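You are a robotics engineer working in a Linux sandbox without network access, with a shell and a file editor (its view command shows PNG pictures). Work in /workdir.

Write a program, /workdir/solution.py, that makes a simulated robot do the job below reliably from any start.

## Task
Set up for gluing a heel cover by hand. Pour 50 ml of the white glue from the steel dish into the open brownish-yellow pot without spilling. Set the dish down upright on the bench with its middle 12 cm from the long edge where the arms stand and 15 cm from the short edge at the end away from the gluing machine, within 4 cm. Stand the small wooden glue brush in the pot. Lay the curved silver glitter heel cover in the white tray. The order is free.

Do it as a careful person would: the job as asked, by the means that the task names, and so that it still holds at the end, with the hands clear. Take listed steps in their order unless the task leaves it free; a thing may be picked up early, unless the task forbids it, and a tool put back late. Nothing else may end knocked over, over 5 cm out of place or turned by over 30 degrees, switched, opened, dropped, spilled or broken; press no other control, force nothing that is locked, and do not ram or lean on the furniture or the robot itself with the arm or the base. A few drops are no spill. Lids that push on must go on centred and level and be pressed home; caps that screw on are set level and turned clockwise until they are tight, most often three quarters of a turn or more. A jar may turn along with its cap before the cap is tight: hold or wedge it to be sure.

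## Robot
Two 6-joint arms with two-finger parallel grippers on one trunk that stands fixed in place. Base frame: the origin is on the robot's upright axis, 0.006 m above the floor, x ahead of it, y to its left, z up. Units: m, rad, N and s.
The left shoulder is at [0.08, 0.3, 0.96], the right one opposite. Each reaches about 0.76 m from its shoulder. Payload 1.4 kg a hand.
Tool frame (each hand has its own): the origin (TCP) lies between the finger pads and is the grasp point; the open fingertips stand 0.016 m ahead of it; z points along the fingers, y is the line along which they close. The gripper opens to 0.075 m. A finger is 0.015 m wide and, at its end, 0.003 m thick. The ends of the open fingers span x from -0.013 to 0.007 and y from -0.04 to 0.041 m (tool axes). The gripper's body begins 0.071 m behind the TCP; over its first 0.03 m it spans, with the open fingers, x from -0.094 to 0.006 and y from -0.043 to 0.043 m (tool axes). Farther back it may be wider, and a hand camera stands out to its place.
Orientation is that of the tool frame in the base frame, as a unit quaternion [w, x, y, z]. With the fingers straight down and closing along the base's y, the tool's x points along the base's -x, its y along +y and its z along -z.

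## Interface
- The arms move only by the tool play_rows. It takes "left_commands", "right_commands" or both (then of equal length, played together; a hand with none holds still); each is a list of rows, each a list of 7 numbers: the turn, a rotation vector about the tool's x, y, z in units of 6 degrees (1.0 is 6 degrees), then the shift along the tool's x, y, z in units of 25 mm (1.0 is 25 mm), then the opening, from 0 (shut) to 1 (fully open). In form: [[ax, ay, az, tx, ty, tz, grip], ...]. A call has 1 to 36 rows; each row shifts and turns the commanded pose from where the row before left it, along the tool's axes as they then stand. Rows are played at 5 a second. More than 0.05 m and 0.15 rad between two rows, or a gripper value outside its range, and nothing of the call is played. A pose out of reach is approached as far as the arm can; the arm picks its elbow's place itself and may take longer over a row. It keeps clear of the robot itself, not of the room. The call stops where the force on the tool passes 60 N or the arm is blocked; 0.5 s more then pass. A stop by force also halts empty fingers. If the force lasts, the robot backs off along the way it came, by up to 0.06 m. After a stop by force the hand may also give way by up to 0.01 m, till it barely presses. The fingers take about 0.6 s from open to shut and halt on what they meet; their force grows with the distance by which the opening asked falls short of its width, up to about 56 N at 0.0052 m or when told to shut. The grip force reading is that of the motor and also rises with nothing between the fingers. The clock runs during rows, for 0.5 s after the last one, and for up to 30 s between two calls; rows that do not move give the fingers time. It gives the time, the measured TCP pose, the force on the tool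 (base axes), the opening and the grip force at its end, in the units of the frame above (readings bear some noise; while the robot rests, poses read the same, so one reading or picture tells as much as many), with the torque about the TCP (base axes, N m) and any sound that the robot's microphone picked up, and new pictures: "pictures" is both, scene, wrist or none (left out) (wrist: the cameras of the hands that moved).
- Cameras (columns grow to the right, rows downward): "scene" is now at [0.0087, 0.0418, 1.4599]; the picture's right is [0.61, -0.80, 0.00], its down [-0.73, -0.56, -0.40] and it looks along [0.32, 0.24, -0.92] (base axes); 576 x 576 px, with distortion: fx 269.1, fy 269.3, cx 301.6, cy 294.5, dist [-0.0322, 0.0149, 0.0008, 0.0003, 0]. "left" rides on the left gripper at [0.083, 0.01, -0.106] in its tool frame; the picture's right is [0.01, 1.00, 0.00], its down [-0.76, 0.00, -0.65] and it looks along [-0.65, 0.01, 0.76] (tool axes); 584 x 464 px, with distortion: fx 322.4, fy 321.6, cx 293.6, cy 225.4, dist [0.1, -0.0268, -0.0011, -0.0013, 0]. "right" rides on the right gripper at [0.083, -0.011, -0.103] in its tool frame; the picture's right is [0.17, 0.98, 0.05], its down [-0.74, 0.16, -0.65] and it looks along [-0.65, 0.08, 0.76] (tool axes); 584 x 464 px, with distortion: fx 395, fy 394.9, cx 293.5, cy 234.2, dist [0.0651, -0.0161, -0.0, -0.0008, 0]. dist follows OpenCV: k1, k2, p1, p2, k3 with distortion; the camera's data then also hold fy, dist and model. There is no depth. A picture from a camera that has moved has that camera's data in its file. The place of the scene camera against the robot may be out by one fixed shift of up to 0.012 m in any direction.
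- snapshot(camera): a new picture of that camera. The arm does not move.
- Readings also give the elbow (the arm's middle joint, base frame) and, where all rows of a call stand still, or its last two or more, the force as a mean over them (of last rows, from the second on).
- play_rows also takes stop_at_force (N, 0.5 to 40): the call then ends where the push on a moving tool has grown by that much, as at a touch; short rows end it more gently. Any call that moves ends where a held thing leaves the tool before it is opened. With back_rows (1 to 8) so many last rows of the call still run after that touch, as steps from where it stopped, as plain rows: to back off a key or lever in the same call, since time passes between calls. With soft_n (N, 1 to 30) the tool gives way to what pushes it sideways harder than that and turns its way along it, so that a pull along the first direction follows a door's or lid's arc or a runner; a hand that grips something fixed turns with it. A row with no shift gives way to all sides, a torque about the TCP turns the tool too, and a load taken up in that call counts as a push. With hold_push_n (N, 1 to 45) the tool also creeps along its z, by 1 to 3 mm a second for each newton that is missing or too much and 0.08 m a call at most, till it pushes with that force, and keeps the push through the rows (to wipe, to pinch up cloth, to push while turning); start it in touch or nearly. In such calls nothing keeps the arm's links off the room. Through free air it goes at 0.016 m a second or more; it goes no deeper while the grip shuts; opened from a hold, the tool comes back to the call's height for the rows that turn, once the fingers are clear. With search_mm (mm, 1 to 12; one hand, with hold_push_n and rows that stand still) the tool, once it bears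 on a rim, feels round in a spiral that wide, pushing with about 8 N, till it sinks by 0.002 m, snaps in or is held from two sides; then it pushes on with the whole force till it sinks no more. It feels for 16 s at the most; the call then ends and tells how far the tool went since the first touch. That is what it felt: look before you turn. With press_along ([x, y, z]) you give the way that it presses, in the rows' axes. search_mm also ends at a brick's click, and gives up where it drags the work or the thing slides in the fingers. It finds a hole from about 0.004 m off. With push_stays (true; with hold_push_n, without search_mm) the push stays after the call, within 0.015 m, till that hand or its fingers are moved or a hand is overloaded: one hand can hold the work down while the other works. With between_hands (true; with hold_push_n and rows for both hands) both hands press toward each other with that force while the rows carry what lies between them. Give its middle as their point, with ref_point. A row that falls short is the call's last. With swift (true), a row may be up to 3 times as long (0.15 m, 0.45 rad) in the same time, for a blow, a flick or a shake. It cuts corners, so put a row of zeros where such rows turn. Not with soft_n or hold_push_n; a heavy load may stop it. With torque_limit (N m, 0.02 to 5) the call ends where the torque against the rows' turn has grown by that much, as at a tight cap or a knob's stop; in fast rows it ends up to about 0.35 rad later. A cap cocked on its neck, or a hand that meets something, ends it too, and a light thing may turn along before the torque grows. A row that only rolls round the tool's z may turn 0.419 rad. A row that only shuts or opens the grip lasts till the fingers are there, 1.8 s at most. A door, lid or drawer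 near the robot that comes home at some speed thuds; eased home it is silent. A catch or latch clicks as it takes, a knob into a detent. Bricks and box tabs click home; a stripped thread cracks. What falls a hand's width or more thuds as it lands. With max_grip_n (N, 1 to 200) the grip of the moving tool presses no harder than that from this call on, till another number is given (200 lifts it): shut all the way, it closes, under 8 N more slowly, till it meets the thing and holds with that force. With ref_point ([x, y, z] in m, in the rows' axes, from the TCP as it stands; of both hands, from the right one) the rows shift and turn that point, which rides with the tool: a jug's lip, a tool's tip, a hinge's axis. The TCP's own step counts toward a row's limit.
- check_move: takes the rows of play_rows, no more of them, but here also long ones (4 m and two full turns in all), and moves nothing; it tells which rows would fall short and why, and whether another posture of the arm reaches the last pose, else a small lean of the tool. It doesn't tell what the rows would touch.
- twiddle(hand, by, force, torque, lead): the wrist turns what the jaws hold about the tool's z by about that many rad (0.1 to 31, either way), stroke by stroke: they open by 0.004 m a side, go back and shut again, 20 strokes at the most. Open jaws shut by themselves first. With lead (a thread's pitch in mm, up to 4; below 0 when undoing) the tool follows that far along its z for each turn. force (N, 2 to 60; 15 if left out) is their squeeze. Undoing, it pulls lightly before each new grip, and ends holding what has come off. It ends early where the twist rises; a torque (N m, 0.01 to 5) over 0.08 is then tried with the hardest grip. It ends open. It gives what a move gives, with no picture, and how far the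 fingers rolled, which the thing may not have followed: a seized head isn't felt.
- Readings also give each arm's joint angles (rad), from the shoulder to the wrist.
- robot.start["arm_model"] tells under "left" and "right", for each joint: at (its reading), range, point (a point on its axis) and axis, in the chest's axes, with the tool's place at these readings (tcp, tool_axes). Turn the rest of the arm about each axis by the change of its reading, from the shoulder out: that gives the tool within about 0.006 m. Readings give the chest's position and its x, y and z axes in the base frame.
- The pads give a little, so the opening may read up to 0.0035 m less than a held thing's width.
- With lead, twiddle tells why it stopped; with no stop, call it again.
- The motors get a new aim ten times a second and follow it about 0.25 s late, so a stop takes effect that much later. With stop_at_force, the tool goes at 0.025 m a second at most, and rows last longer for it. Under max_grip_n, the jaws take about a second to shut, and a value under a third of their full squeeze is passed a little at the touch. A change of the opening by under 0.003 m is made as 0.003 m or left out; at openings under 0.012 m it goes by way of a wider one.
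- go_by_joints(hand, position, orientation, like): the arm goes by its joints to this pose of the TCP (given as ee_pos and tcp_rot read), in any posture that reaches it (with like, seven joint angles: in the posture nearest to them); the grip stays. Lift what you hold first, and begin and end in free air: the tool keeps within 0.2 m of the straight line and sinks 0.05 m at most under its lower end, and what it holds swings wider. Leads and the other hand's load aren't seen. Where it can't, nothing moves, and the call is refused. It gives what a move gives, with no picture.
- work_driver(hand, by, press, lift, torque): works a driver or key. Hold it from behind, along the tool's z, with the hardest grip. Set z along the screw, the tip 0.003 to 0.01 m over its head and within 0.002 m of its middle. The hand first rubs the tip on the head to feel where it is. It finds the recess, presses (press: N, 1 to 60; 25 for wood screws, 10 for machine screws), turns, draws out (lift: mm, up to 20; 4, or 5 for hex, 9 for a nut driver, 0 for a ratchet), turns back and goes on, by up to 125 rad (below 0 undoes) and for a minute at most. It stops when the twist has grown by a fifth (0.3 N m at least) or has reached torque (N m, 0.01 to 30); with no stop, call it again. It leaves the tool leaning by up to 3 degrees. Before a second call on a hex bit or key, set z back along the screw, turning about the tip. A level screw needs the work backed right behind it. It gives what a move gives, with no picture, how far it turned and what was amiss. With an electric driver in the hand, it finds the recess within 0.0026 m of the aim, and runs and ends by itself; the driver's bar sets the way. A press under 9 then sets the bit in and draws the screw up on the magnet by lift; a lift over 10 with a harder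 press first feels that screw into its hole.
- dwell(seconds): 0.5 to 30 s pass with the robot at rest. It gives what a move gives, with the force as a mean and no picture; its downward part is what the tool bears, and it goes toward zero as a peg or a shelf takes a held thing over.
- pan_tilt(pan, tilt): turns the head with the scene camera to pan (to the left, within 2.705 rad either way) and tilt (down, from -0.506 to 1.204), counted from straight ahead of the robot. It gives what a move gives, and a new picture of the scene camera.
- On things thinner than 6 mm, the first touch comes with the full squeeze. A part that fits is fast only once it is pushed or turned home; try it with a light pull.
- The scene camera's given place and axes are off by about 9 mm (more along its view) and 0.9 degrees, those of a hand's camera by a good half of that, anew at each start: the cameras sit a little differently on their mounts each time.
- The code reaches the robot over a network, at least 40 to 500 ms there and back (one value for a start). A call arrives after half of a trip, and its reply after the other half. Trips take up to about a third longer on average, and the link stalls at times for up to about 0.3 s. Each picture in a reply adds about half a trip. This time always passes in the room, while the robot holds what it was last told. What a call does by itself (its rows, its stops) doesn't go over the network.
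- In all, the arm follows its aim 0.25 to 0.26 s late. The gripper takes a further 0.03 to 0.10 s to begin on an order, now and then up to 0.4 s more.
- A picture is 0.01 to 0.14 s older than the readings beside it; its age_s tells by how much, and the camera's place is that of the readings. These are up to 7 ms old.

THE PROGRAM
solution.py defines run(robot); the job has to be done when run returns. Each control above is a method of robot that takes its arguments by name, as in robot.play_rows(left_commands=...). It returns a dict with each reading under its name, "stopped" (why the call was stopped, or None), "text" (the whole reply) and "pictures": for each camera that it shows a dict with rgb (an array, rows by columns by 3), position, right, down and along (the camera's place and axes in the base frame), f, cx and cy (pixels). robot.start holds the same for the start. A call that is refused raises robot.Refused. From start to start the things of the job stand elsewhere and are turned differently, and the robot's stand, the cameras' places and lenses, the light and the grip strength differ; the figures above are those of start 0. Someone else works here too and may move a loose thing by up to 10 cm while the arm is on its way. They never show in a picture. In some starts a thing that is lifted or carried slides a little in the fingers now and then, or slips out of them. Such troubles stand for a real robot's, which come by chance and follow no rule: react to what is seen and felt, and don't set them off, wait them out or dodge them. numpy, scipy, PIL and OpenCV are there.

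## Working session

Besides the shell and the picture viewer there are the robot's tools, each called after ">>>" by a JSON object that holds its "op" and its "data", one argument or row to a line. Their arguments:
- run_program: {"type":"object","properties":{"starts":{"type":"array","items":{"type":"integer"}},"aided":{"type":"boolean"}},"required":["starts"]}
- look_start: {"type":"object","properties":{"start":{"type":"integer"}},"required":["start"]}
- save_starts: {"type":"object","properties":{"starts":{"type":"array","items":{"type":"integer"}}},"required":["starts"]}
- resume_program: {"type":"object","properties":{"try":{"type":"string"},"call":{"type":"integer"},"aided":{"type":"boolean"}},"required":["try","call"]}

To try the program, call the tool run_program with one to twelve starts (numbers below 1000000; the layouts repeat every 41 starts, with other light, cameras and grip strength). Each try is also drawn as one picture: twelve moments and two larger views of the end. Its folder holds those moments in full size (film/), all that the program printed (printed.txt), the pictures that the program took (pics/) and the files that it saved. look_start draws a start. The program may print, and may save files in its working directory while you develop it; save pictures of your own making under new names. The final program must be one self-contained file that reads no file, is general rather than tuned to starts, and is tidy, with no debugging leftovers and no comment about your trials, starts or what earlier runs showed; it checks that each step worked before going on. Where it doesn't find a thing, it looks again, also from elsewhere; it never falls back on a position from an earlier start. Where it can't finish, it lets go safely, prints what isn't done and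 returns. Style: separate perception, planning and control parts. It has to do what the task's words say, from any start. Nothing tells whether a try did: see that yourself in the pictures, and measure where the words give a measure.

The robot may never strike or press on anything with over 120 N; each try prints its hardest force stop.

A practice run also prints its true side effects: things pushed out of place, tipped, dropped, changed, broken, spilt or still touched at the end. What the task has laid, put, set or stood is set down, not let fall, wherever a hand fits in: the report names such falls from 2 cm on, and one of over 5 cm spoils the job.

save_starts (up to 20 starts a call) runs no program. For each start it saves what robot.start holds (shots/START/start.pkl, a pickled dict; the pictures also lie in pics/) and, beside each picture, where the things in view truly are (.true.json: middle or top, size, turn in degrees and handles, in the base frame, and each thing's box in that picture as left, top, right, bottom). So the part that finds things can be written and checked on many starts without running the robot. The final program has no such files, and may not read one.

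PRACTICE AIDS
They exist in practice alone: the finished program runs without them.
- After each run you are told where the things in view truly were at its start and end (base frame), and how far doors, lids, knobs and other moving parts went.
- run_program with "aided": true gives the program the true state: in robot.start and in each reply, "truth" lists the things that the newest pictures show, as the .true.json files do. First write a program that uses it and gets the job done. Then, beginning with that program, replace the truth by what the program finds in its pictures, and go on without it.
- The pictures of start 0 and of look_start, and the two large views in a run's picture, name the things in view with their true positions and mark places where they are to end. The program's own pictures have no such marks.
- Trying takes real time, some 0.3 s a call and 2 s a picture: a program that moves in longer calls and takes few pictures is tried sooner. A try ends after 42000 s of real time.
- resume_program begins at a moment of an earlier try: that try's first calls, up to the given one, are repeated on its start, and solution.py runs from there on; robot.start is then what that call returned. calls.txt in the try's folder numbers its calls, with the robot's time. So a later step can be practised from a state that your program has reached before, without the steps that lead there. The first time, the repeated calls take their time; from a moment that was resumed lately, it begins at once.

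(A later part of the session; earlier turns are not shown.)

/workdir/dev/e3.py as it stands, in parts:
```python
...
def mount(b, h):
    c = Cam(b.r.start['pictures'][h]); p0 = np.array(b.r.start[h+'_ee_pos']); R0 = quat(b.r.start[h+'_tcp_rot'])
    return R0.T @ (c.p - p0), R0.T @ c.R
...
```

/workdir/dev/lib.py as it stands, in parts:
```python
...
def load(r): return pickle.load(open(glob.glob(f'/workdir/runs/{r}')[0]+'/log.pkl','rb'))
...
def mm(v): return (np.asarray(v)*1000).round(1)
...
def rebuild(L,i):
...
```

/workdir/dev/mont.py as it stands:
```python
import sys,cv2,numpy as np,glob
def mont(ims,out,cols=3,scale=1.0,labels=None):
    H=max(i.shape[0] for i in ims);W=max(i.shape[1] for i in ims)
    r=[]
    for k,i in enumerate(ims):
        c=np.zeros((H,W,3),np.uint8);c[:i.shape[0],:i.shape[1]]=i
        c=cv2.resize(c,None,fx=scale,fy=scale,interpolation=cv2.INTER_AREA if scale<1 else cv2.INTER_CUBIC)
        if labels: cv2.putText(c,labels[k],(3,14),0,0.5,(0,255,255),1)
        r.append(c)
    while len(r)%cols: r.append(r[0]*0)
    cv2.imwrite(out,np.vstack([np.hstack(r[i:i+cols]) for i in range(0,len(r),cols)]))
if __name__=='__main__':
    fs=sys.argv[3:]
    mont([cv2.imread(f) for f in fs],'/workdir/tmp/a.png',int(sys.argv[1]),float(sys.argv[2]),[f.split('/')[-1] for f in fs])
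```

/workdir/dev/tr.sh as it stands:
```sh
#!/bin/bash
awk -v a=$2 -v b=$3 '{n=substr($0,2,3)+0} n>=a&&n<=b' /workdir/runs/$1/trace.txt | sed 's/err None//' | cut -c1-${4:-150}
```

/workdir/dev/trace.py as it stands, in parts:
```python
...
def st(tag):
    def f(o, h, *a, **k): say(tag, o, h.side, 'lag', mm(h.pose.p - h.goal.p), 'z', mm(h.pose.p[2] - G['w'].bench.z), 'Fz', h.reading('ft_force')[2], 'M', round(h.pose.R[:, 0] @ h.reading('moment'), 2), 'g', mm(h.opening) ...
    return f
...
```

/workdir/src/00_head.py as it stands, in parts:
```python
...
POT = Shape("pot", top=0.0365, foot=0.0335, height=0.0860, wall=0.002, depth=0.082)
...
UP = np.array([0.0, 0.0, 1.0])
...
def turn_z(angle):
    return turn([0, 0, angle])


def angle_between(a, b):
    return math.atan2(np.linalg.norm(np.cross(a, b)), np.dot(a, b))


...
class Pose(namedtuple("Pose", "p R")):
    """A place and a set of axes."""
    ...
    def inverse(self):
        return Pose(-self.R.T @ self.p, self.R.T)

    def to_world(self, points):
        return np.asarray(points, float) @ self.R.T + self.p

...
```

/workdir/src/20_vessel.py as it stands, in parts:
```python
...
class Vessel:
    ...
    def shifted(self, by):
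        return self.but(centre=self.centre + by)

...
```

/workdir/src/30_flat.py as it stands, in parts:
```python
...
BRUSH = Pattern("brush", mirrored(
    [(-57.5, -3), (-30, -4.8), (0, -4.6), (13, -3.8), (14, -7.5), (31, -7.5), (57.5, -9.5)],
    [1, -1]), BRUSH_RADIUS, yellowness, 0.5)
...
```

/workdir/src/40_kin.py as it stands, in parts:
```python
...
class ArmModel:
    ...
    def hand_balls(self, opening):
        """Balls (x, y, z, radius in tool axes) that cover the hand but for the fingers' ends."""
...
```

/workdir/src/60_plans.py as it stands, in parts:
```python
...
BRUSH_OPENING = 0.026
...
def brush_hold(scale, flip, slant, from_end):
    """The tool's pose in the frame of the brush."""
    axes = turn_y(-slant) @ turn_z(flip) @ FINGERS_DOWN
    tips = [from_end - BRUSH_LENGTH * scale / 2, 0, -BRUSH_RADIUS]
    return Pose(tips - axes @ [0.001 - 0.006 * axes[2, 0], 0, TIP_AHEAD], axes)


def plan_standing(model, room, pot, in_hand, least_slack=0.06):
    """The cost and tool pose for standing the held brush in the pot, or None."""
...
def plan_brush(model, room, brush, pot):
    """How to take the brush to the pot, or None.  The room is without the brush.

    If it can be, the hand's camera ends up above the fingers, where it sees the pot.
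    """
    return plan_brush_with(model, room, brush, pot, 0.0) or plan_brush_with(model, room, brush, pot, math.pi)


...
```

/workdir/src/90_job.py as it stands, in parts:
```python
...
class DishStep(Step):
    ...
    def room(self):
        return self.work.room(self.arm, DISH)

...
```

View /workdir/tmp/a.png

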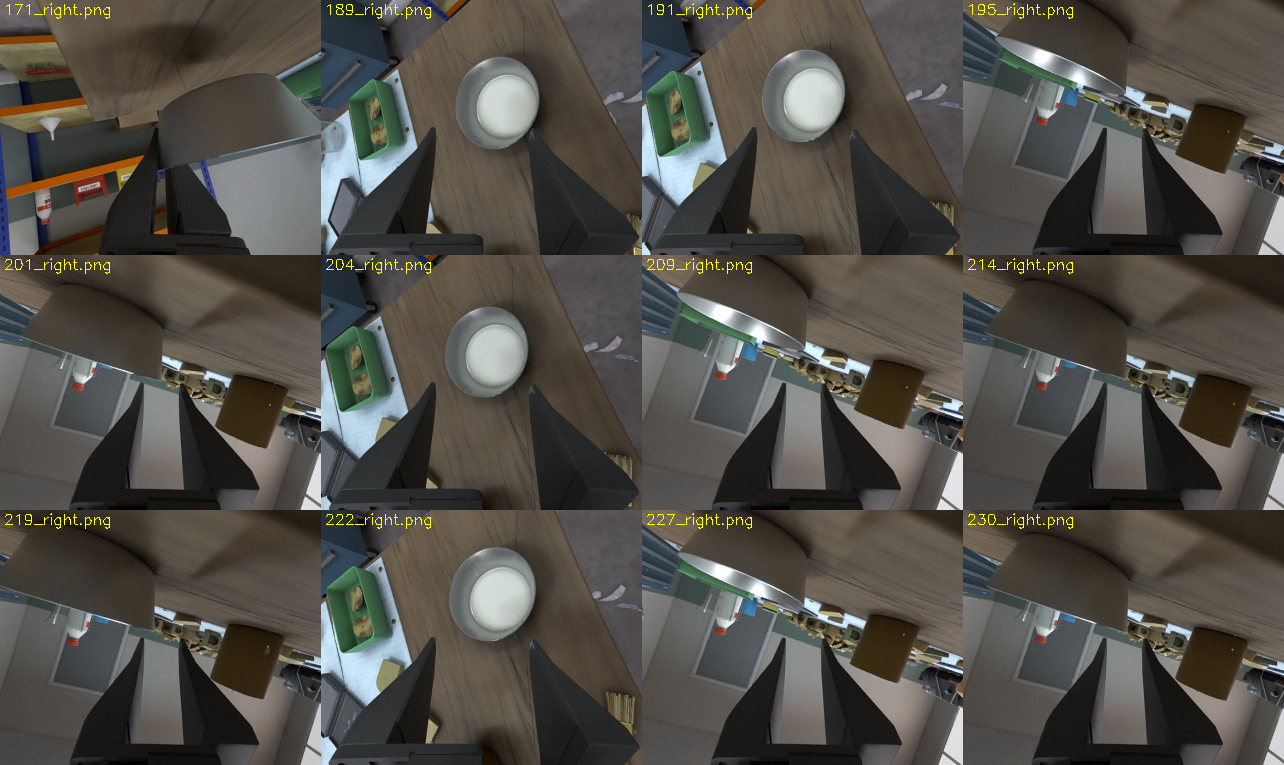

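>>> {"op": "run_program", "data": {
  "starts": [6177,6383,8442]
}}

```text
start 6177: the program ran to its end; ended at 432 s after 231 calls; force stops 0; side effects: none; picture: runs/041_start6177/film.png
truly, at the start (base frame, m): steel glue dish middle [0.571, -0.261, 0.766], turned 110.0 degrees; yellow glue pot middle [0.552, -0.045, 0.788], turned -34.0 degrees; bench back strip top [0.328, 0.091, 0.746], turned 133.0 degrees; glue brush middle [0.462, -0.154, 0.75], turned 149.0 degrees; long glitter heel cover middle [0.43, -0.033, 0.746], its own corners [[0.464, -0.011, 0.746], [0.44, 0.04, 0.746], [0.378, -0.085, 0.746], [0.434, -0.072, 0.746]], 100% lying open; white work tray middle [0.287, 0.197, 0.761], turned -48.0 degrees; batch card middle [0.38, 0.303, 0.754], turned 142.0 degrees; glued block of batch cards middle [0.381, 0.296, 0.75], turned 135.0 degrees; rubber stamp middle [0.444, 0.194, 0.786], turned 136.0 degrees; tally sheet middle [0.47, 0.404, 0.758], its own corners [[0.581, 0.411, 0.758], [0.5, 0.51, 0.758], [0.36, 0.398, 0.758], [0.44, 0.298, 0.758]], 100% lying open; tally book middle [0.483, 0.414, 0.753], turned 129.0 degrees; yellow pull ring middle [0.392, 0.465, 0.748], turned 141.0 degrees; large shoe heel middle [0.572, 0.203, 0.758], turned 29.0 degrees; glue pot lid middle [0.394, 0.534, 0.75], turned 133.0 degrees; small shoe heel middle [0.551, 0.099, 0.755], turned -12.0 degrees; large shoe heel middle [0.659, 0.385, 0.772], turned 109.0 degrees
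truly, at the end (base frame, m): steel glue dish middle [0.682, -0.318, 0.766], turned 146.0 degrees; yellow glue pot middle [0.552, -0.045, 0.788], turned -34.0 degrees; bench back strip top [0.328, 0.091, 0.746], turned 133.0 degrees; glue brush middle [0.534, -0.04, 0.806], turned 5.0 degrees; long glitter heel cover middle [0.289, 0.202, 0.755], its own corners [[0.288, 0.17, 0.751], [0.345, 0.18, 0.75], [0.274, 0.261, 0.752], [0.257, 0.206, 0.751]], 99% lying open; white work tray middle [0.287, 0.197, 0.761], turned -48.0 degrees; yellow pull ring middle [0.392, 0.465, 0.748], turned 141.0 degrees; wooden mallet middle [0.312, 0.586, 0.799], turned -166.0 degrees; batch card middle [0.38, 0.303, 0.754], turned 142.0 degrees; tally sheet middle [0.47, 0.404, 0.758], its own corners [[0.581, 0.411, 0.758], [0.5, 0.51, 0.758], [0.36, 0.398, 0.758], [0.44, 0.298, 0.758]], 100% lying open; glue pot lid middle [0.394, 0.534, 0.75], turned 133.0 degrees; glued block of batch cards middle [0.381, 0.296, 0.75], turned 135.0 degrees; tally book middle [0.483, 0.414, 0.753], turned 129.0 degrees; tangle of rubber bands middle [0.264, 0.585, 0.765], turned 148.0 degrees; tangle of rubber bands middle [0.296, 0.635, 0.765], turned 148.0 degrees; rubber stamp middle [0.444, 0.194, 0.786], turned 136.0 degrees
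[  7   18.6] scale 0.9994 true {} head [ 9.7 -4.5 -2.4] cam [[-3.4, -1.0, 6.1]] goal [ 0.6883 -0.3215  0.7437]
Done: laying the heel cover in the tray.
[122  220.0] poured 50.0
[143  265.3] poured stock 49.8
Done: pouring 50 ml of glue into the pot without spilling.
Done: setting the dish down by the bench's corner.
[153  285.3] RECOVER Moved('the brush is not where it was')
Done: standing the brush in the pot.
wall 1172 clock 431.7 calls 232

start 6383: the program ran to its end; ended at 397 s after 232 calls; force stops 0; side effects: none; picture: runs/041_start6383/film.png
truly, at the start (base frame, m): steel glue dish middle [0.419, -0.294, 0.738], turned 2.0 degrees; yellow glue pot middle [0.377, -0.148, 0.76], turned 111.0 degrees; bench back strip top [0.334, 0.156, 0.718], turned 97.0 degrees; glue brush middle [0.273, -0.156, 0.723], turned -55.0 degrees; long glitter heel cover middle [0.343, 0.001, 0.719], its own corners [[0.382, -0.002, 0.719], [0.392, 0.052, 0.719], [0.272, -0.011, 0.719], [0.323, -0.033, 0.719]], 100% lying open; white work tray middle [0.343, 0.21, 0.733], turned 58.0 degrees; rubber stamp middle [0.498, 0.118, 0.758], turned 92.0 degrees; small shoe heel middle [0.51, 0.032, 0.728], turned -59.0 degrees; large shoe heel middle [0.511, -0.029, 0.726], turned 100.0 degrees; medium shoe heel middle [0.544, -0.302, 0.729], turned 37.0 degrees; medium shoe heel middle [0.534, -0.085, 0.725], turned 118.0 degrees; small shoe heel middle [0.579, -0.228, 0.728], turned -71.0 degrees; medium shoe heel middle [0.58, -0.028, 0.729], turned -78.0 degrees; small shoe heel middle [0.584, -0.151, 0.728], turned -123.0 degrees; glued block of batch cards middle [0.492, 0.287, 0.723], turned 99.0 degrees; batch card middle [0.495, 0.293,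 0.727], turned 106.0 degrees
truly, at the end (base frame, m): steel glue dish middle [0.398, -0.354, 0.738], turned 83.0 degrees; yellow glue pot middle [0.377, -0.148, 0.76], turned 111.0 degrees; bench back strip top [0.334, 0.156, 0.718], turned 97.0 degrees; glue brush middle [0.385, -0.164, 0.775], turned 104.0 degrees; long glitter heel cover middle [0.358, 0.232, 0.73], its own corners [[0.334, 0.233, 0.723], [0.389, 0.236, 0.723], [0.394, 0.247, 0.733], [0.34, 0.241, 0.738]], 63% lying open; white work tray middle [0.343, 0.21, 0.733], turned 58.0 degrees; wooden mallet middle [0.604, 0.554, 0.77], turned 158.0 degrees; batch card middle [0.495, 0.293, 0.727], turned 106.0 degrees; glued block of batch cards middle [0.492, 0.287, 0.723], turned 99.0 degrees; yellow pull ring middle [0.598, 0.413, 0.721], turned 105.0 degrees; tangle of rubber bands middle [0.566, 0.58, 0.737], turned 112.0 degrees; tally sheet middle [0.624, 0.32, 0.732], its own corners [[0.714, 0.263, 0.731], [0.708, 0.387, 0.731], [0.534, 0.378, 0.732], [0.54, 0.254, 0.731]], 100% lying open; tangle of rubber bands middle [0.536, 0.655, 0.737], turned 112.0 degrees; glue pot lid middle [0.639, 0.466, 0.723], turned 97.0 degrees; rubber stamp middle [0.498, 0.118, 0.758], turned 92.0 degrees; tally book middle [0.64, 0.321, 0.726], turned 93.0 degrees
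[  7   20.6] scale 0.9889 true {} head [  3.6  -3.1 -29.1] cam [] goal [ 0.3905 -0.3646  0.7036]
Done: laying the heel cover in the tray.
[140  239.6] poured 50.0
[160  279.0] poured stock 52.3
Done: pouring 50 ml of glue into the pot without spilling.
Done: setting the dish down by the bench's corner.
Done: standing the brush in the pot.
wall 1181 clock 396.7 calls 233

start 8442: the program ran to its end; ended at 413 s after 218 calls; force stops 0; side effects: none; picture: runs/041_start8442/film.png
truly, at the start (base frame, m): steel glue dish middle [0.754, -0.176, 0.788], turned -53.0 degrees; yellow glue pot middle [0.646, -0.047, 0.811], turned 65.0 degrees; bench back strip top [0.342, 0.103, 0.768], turned 142.0 degrees; glue brush middle [0.556, -0.186, 0.772], turned -60.0 degrees; long glitter heel cover middle [0.465, -0.005, 0.768], its own corners [[0.495, 0.022, 0.768], [0.463, 0.07, 0.768], [0.42, -0.067, 0.768], [0.475, -0.045, 0.768]], 100% lying open; white work tray middle [0.271, 0.127, 0.783], turned 52.0 degrees; batch card middle [0.36, 0.326, 0.776], turned 151.0 degrees; glued block of batch cards middle [0.362, 0.32, 0.773], turned 144.0 degrees; rubber stamp middle [0.482, 0.21, 0.809], turned 141.0 degrees; tally sheet middle [0.435, 0.443, 0.781], its own corners [[0.546, 0.467, 0.781], [0.449, 0.555, 0.781], [0.325, 0.419, 0.781], [0.422, 0.331, 0.781]], 100% lying open; tally book middle [0.447, 0.455, 0.775], turned 138.0 degrees; large shoe heel middle [0.562, 0.281, 0.78], turned 84.0 degrees; yellow pull ring middle [0.347, 0.492, 0.77], turned 150.0 degrees; small shoe heel middle [0.567, 0.155, 0.777], turned -18.0 degrees; glue pot lid middle [0.338, 0.563, 0.772], turned 142.0 degrees; medium shoe heel middle [0.659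, 0.223, 0.779], turned -103.0 degrees
truly, at the end (base frame, m): steel glue dish middle [0.766, -0.265, 0.788], turned -55.0 degrees; yellow glue pot middle [0.646, -0.047, 0.811], turned 65.0 degrees; bench back strip top [0.342, 0.103, 0.768], turned 142.0 degrees; glue brush middle [0.628, -0.05, 0.827], turned 20.0 degrees; long glitter heel cover middle [0.27, 0.123, 0.777], its own corners [[0.3, 0.135, 0.773], [0.266, 0.182, 0.772], [0.221, 0.087, 0.774], [0.279, 0.092, 0.772]], 99% lying open; white work tray middle [0.271, 0.127, 0.783], turned 52.0 degrees; batch card middle [0.36, 0.326, 0.776], turned 151.0 degrees; yellow pull ring middle [0.347, 0.492, 0.77], turned 150.0 degrees; tally sheet middle [0.435, 0.443, 0.781], its own corners [[0.546, 0.467, 0.781], [0.449, 0.555, 0.781], [0.325, 0.419, 0.781], [0.422, 0.331, 0.781]], 100% lying open; glued block of batch cards middle [0.362, 0.32, 0.773], turned 144.0 degrees; tally book middle [0.447, 0.455, 0.775], turned 138.0 degrees; glue pot lid middle [0.338, 0.563, 0.772], turned 142.0 degrees; wooden mallet middle [0.246, 0.602, 0.822], turned -157.0 degrees; tangle of rubber bands middle [0.198, 0.593, 0.788], turned 157.0 degrees; rubber stamp middle [0.482, 0.21, 0.809], turned 141.0 degrees; tangle of rubber bands middle [0.222, 0.649, 0.788], turned 157.0 degrees
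[  7   18.8] scale 1.0308 true {} head [ 4.1 -5.8 -6.1] cam [[12.2, -2.2, -5.9], [12.3, -2.2, -5.8]] goal [ 0.7905 -0.2669  0.7616]
Done: laying the heel cover in the tray.
[129  236.0] poured 50.0
[151  282.1] poured stock 50.7
Done: pouring 50 ml of glue into the pot without spilling.
Done: setting the dish down by the bench's corner.
[172  318.4] RECOVER Trouble('the right arm stopped: stopped in row 6 (right hand): the held thing left the tool; the commanded pose is now the measured one')
Done: standing the brush in the pot.
wall 1129 clock 412.6 calls 219
```

```bash
cd /workdir; cp tmp/final_v3.py solution.py; dev/tr.sh 041_start6383 8 90 150 | grep -vE "note (tray|heel)"; ls runs/041_start6383/pics/*.png | xargs -n1 basename | sed 's/.png//;s/_right/r/;s/_left/l/;s/_scene/s/' | tr '\n' ' '
```

```text
[ 11   27.1] cover share 0.03
[ 13   30.9] plan_cover (0.9, 0, False) 0.2s
[ 30   54.1] touch_down True right lag [1.8 1.7 8.5] z 39.7 Fz 2.4 M 0.06 g 60.0 0.1
[ 42   69.6] touch_down True right lag [1.8 2.7 7.2] z 15.5 Fz 2.6 M -0.01 g 60.0 0.0
[ 42   69.6] landed [  0.    0.  -21.2] [[0.7, -5.8, -9.3], [0.7, -5.8, -9.3], [-0.7, -5.8, -8.2], [1.4, -5.5, -10.5]]
[ 48   77.6] press_evenly None right lag [ 2.6  2.8 27.3] z 11.1 Fz 11.9 M -0.03 g 59.9 0.1
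[ 55   96.5] set_grip None right lag [ 8.5  5.4 27.3] z 11.1 Fz 12.2 M -0.15 g 5.6 41.2
[ 71  122.5] touch_down True right lag [0.1 1.9 6.3] z 34.6 Fz 2.1 M -0.09 g 2.4 22.8
[ 75  127.1] set_grip None right lag [0.6 1.1 3. ] z 37.3 Fz 1.3 M -0.07 g 41.4 0.0
[ 78  131.1] cover share 0.31
[ 78  131.1] ===== pouring 50 ml of glue into the pot without spilling
[ 80  135.0] note dish [ 0.421 -0.294  0.714] d 0.22 sup 0.91 lev 23.0 ml 80.8 shore 0.86  [-1.7 -5.2]
[ 82  138.1] note pot [ 0.379 -0.135  0.736] d 0.25 sup 0.92  [-1.1 -3.5]
[ 85  146.6] note pot [ 0.383 -0.159  0.765] d 0.43 sup 0.97  [-0.9 -2.4]
[ 87  150.8] note pot [ 0.381 -0.14   0.736] d 0.25 sup 0.90  [-1.3 -3.2]
[ 87  150.8] watch offset [ -4.3  23.9 -28.8] cam []
[ 87  150.8] plan_dish (1.18, 17, False) 2.2s
000l 000r 000s 004s 007r 009r 012r 014r 017r 022r 025r 030r 041r 043r 076r 082r 098r 100r 103r 107l 109r 114r 117r 121r 141r 143r 149r 153l 158l 161l 163l 165l 168l 170l 175r 193r 195r 197r 199r 204r 231r 234r 236r 251r 256r 270r 
```

```bash
cd /workdir/runs; python ../dev/mont.py 3 0.72 041_start6383/pics/{076,082,098}_right.png 039_start8442/pics/{071,076,096}_right.png 039_start6177/pics/{125,132,151}_right.png
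```

```text
(no output)
```

View /workdir/tmp/a.png

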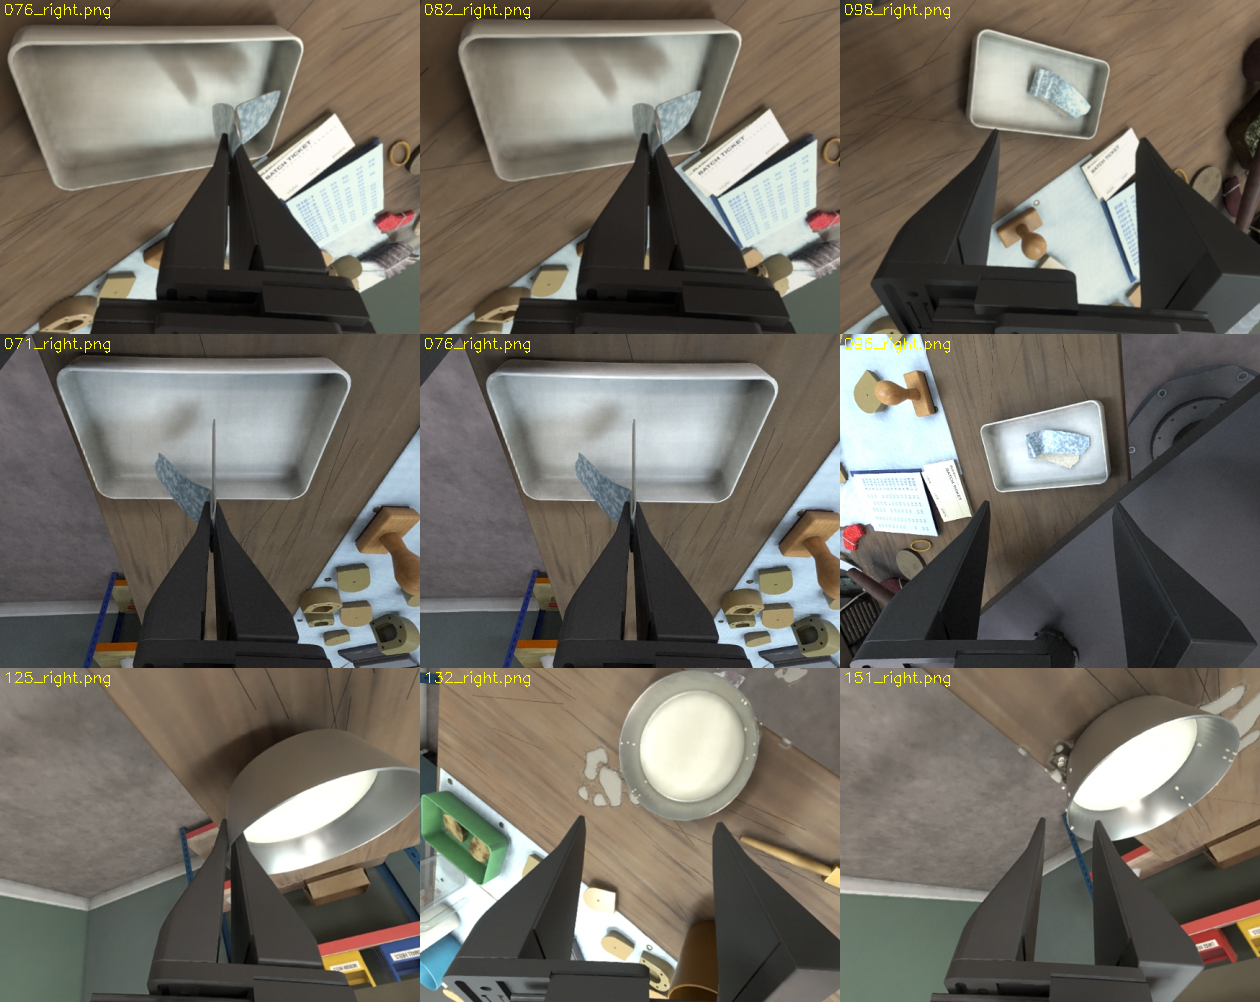

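```bash
cd /workdir; dev/tr.sh 041_start6383 160 235 150 | grep -vE "set_grip"; cat dev/t_plan.py; cat > dev/t_x.py <<'EOF'
from lib import *
L=load('041_start6383'); i=[i for i,(t,o) in enumerate(L) if t=='StandBrush' and 'tools' in o][2]
w=rebuild(L,i); m=w.hand.model; print(i,m.mount.p,m.mount.R[:,2],np.degrees(m.droop),m.offset)
pot=w.places[POT].shifted([.07,-.029,0]); w.places[POT]=pot; room=w.room(w.hand,BRUSH)
for fe in (.024,.016):
  for s in np.arange(-1,5)*.2:
    h=brush_hold(pot.scale,0,s,fe); st=plan_standing(m,room,pot,h.inverse(),.14)
    b=m.hand_balls(BRUSH_OPENING); print(fe,round(s,1),st and round(st[0],2),'cam gap',mm(h.to_world(b[1,:3])[2]+.005-.026))
p=plan_brush(m,room,w.places[BRUSH],pot); print(p.cost,p.stopover is not None)
br=Pose(np.r_[.318,-.127,w.places[BRUSH].p[2]],turn_z(radians(59))); p=plan_brush(m,room,br,pot); print(p.cost,p.stopover is not None,angle_between(p.grasp.R[:,2],-UP))
EOF
cd dev; OMP_NUM_THREADS=1 python t_x.py
```

```text
[160  279.0] note dish [ 0.401 -0.358  0.715] d 0.22 sup 0.90 lev 33.3 ml 26.5 shore 0.89  [-2.1 -5.5]
[160  279.0] poured stock 52.3
[160  279.0] ===== setting the dish down by the bench's corner
[162  281.9] note dish [ 0.401 -0.357  0.715] d 0.22 sup 0.84 lev 33.2 ml 27.2 shore 0.82  [-2.1 -5.4]
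[162  281.9] ===== standing the brush in the pot
[164  285.5] note pot [ 0.378 -0.135  0.737] d 0.24 sup 0.73  [-0.5 -3.8]
[166  288.1] note brush [ 0.27  -0.142  0.709] d 0.26 yaw -57  1.00/0.65 1.00/0.65  
[166  288.1] plan_brush (1.38, 11, True) 2.4s
[170  297.4] note brush [ 0.271 -0.14   0.709] d 0.17 yaw -56  0.96/0.76 0.96/0.76  
[178  309.3] touch_down True right lag [-0.1  0.2  5. ] z 12.6 Fz 6.9 M 0.01 g 25.9 0.1
[178  309.3] landed [  0.    0.  -17.7] [[0.7, -5.8, -9.3], [0.7, -5.8, -9.3], [-0.7, -5.8, -8.2], [1.4, -5.5, -10.5], [0.6, -5.8, -9.4]]
[189  325.1] touch_down True right lag [ 0.2 -0.8  5.4] z 15.7 Fz 5.7 M 0.08 g 7.8 56.8
[195  333.5] note brush [ 0.324 -0.222  0.709] d 0.26 yaw -52  0.98/0.74 0.98/0.74  
[195  333.5] plan_brush (0.29, 46, False) 1.8s
[198  341.2] note brush [ 0.317 -0.212  0.709] d 0.18 yaw -51  0.98/0.68 0.98/0.68  
[200  343.4] note brush [ 0.316 -0.212  0.709] d 0.19 yaw -51  0.98/0.66 0.98/0.66  
[206  352.8] touch_down True right lag [ 0.2 -0.4  4.8] z 13.9 Fz 6.1 M -0.06 g 26.3 0.1
[206  352.8] landed [  0.    0.  -16.7] [[0.7, -5.8, -9.3], [0.7, -5.8, -9.3], [-0.7, -5.8, -8.2], [1.4, -5.5, -10.5], [0.6, -5.8, -9.4]]
[213  365.2] note pot [ 0.363 -0.135  0.741] d 0.28 sup 0.80  [-0.1 -6.4]
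[214  367.6] over pot [-20.3   0.   35.2]
[224  381.6] touch_down True right lag [ 0.5 -1.5  5. ] z 98.5 Fz 0.8 M -0.04 g 6.3 57.3
[231  392.1] note pot [ 0.379 -0.135  0.74 ] d 0.25 sup 0.75  [-1.  -3.7]
[231  392.1] changed 0.5
from lib import *
from t_park import Fake
from multiprocessing import Pool
what=sys.argv[1]; seed=int(sys.argv[2]) if len(sys.argv)>2 else None
import os; exec(os.environ.get('SET',''))
deg=lambda a:int(round(np.degrees(a)))
def one(s):
    r=Fake(pickle.load(open(f'../shots/{s}/start.pkl','rb'))); link=Link(r); h=Arm(link,'right').model; l=Arm(link,'left').model
    b,P=true_places(s); t0=time.process_time(); k=None
    if seed:
        rng=np.random.default_rng(seed*100+s)
        k={'cover':[COVER,TRAY],'brush':[BRUSH,POT],'dish':[DISH,POT]}[what][rng.integers(2)]
        rad={DISH:.055,POT:.04,BRUSH:.05,TRAY:.08,COVER:.05}
        for _ in range(200):
            d=heading(rng.uniform(0,7))*rng.uniform(.05,.1); q=P[k].p+d; y=b.frame.to_local(q)[1]
            if .05<y<.21 and all(apart(q,P[n].p)>rad[k]+rad[n]+.005 for n in P if n!=k): P[k]=P[k].shifted(d); break
    rest={m:m.balls(plan_rest(m),.075) for m in (h,l)}
    lean=lambda p:deg(angle_between(p.R[:,2],-UP))
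    if what=='cover':
        out=[]
        for m,o in ((l,h),(h,l)):
            room=Room(b,P,rest[o]); p=plan_cover(m,room,P[COVER],P[TRAY])
            if p: c,t=plan_laying(m,room,P[TRAY],p.flip,p.pitch); lk=plan_look(m,room,P[TRAY].p,.09,.34)
            out.append(p and f'{p.cost:.2f} pitch {deg(p.pitch)} {deg(math.asin(-t.R[2,0]))} lean {deg(math.asin(t.R[2,1]))} gap {mm(room.clearance(m.balls(t,laying_opening(t))))} z {mm(t.to_world(FOLD_POINT)[2]-b.z):.0f}')
        if not any(out): out='NONE',P[TRAY].p,P[COVER].p
    else:
        w=plan_watch(l,Room(b,P,rest[h]),P[POT]); lb=l.balls(w,.075); eye=l.camera(w).p
        if what=='brush':
            P[DISH]=P[DISH].but(centre=b.goal+UP*P[DISH].height); br=P.pop(BRUSH)
            room=Room(b,P,rest[l]); p=plan_brush(h,room,br,P[POT]); out=p and f"{p.cost:.2f} {lean(p.grasp)} {bool(p.stopover)*chr(83)}" or 'NONE'
            if p and p.stopover: br=p.stopover@p.grasp.inverse()@br; p=plan_brush(h,room,br,P[POT])
            if p:
                ih=p.grasp.inverse()@br; rel=plan_standing(h,room,P[POT],ih)[1]; ab=rel.raised(.085*b.scale+.025); up=lifted(h,room,p.grasp,BRUSH_LIFT)
                try:
                    ld=brush_load(ih,b.scale); gl=plan_glance(h,room,ab,ld); out+=(" FLIP" if rel.R[2,0]<0 else "")+f' hold {mm(-ih.to_local([0,0,.016])[0]-.0575*b.scale)} glance {gl.gap(ab)[0]:.2f}'
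                    rt=plan_route(h,room,up,gl,.006,ld); out+=f' gap {min(free_gap(h,room,q,.006,ld) for q in rt):.3f}'; plan_route(h,room,gl,ab,.006,ld)
                except Trouble as e: out+=f' TROUBLE {e}'
        else:
            d=P.pop(DISH); room=Room(b,P,lb); use=lambda ih:plan_pour(h,room,ih,P[POT],radians(58),eye); p=plan_dish(h,room,d,use); p=p and namedtuple('D','cost grasp pour')(*p,use(d.carried(p[1].inverse())))
            out=f"eye {np.linalg.norm(eye-P[POT].p):.2f} {90-deg(angle_between(eye-P[POT].p,UP))} {deg(bearing(eye-P[POT].p))} goal {apart(b.goal,h.kinematics.base):.2f} "
            if p:
                ih=d.carried(p.grasp.inverse()); c,dn=plan_set_down(h,room,ih,p.grasp,b.goal) or (0,p.grasp)
                out+=f"cost {p.cost:.2f} lean {lean(p.grasp)} side {deg(bearing(p.grasp.p-d.p))} pour {p.pour.cost:.2f} {deg(p.pour.bearing)} aside {deg(angle_between(p.pour.lip,ih.p-WALL_POINT))} face {deg(angle_between(ih.carried(pour_pose(ih,p.pour,P[POT],.8)).axis,eye-P[POT].p))} off {apart(ih.carried(dn).p,b.goal):.2f} slack {h.slack(p.grasp):.2f} {h.slack(dn):.2f}"
            else: out+='NONE'
    return f'{s} {k and k.name or ""} {out} {time.process_time()-t0:.1f}s'
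with Pool(2) as p: print('\n'.join(p.map(one,range(40))))
170 [ 0.0821 -0.0106 -0.1009] [-0.6308  0.0227  0.7756] [-0.4857 -3.7558 -0.    ] [ 0.      0.     -0.0212]
0.024 -0.2 None cam gap 113.8
0.024 0.0 None cam gap 98.7
0.024 0.2 2.09 cam gap 79.1
0.024 0.4 0.57 cam gap 55.7
0.024 0.6 0.25 cam gap 29.5
0.024 0.8 0.08 cam gap 1.3
0.016 -0.2 None cam gap 113.8
0.016 0.0 2.15 cam gap 98.7
0.016 0.2 0.59 cam gap 79.1
0.016 0.4 0.25 cam gap 55.7
0.016 0.6 0.08 cam gap 29.5
0.016 0.8 0.08 cam gap 1.3
1.224009819483883 True
0.19425221163244794 False 0.8
```

```bash
cd /workdir; wc -l src/*.py solution.py; ls dev runs | head -100; cmp solution.py tmp/final_v3.py && echo same
```

```text
   150 src/00_head.py
   141 src/10_view.py
   319 src/20_vessel.py
   260 src/30_flat.py
   143 src/40_kin.py
   139 src/50_room.py
   347 src/60_plans.py
   200 src/70_arm.py
   217 src/80_scene.py
   446 src/90_job.py
  2362 solution.py
  4724 total
dev:
ba.py
base.py
build.sh
dump.py
e1.py
e2.py
e3.py
e4.py
e5.py
e6.py
e7.py
ed.py
fitm.py
geo.py
geo2.py
held.py
lib.py
mkres.py
mont.py
obs.py
only_pour.py
probe.py
shim.py
show.py
state.py
t_afar.py
t_afar2.py
t_aim.py
t_close.py
t_end.py
t_fric.py
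t_goal.py
t_guard.py
t_guard2.py
t_guard3.py
t_guard4.py
t_hand.py
t_held.py
t_hold.py
t_kin.py
t_lag.py
t_lev.py
t_lip.py
t_lip2.py
t_look.py
t_near.py
t_pair.py
t_park.py
t_plan.py
t_pot.py
t_rect.py
t_s.py
t_scene.py
t_share.py
t_shore2.py
t_slip.py
t_tilt.py
t_tips.py
t_touch.py
t_ves.py
t_when.py
t_x.py
t_y.py
tips.py
tr.sh
trace.py
v_balls.py
v_drops.py
v_floor.py
v_floor2.py
v_gauge.py
v_hold.py
v_pics.py
v_pot.py
v_pour.py
v_prof.py
v_seq.py
x_close.py
x_side.py
zoom.py

runs:
003_start28
004_start28
005_start0
005_start21
005_start9
006_start28
007_start1
007_start26
008_start2
008_start5
009_start0
009_start22
009_start6
010_start22
011_start22
012_start22
013_start0
same
```

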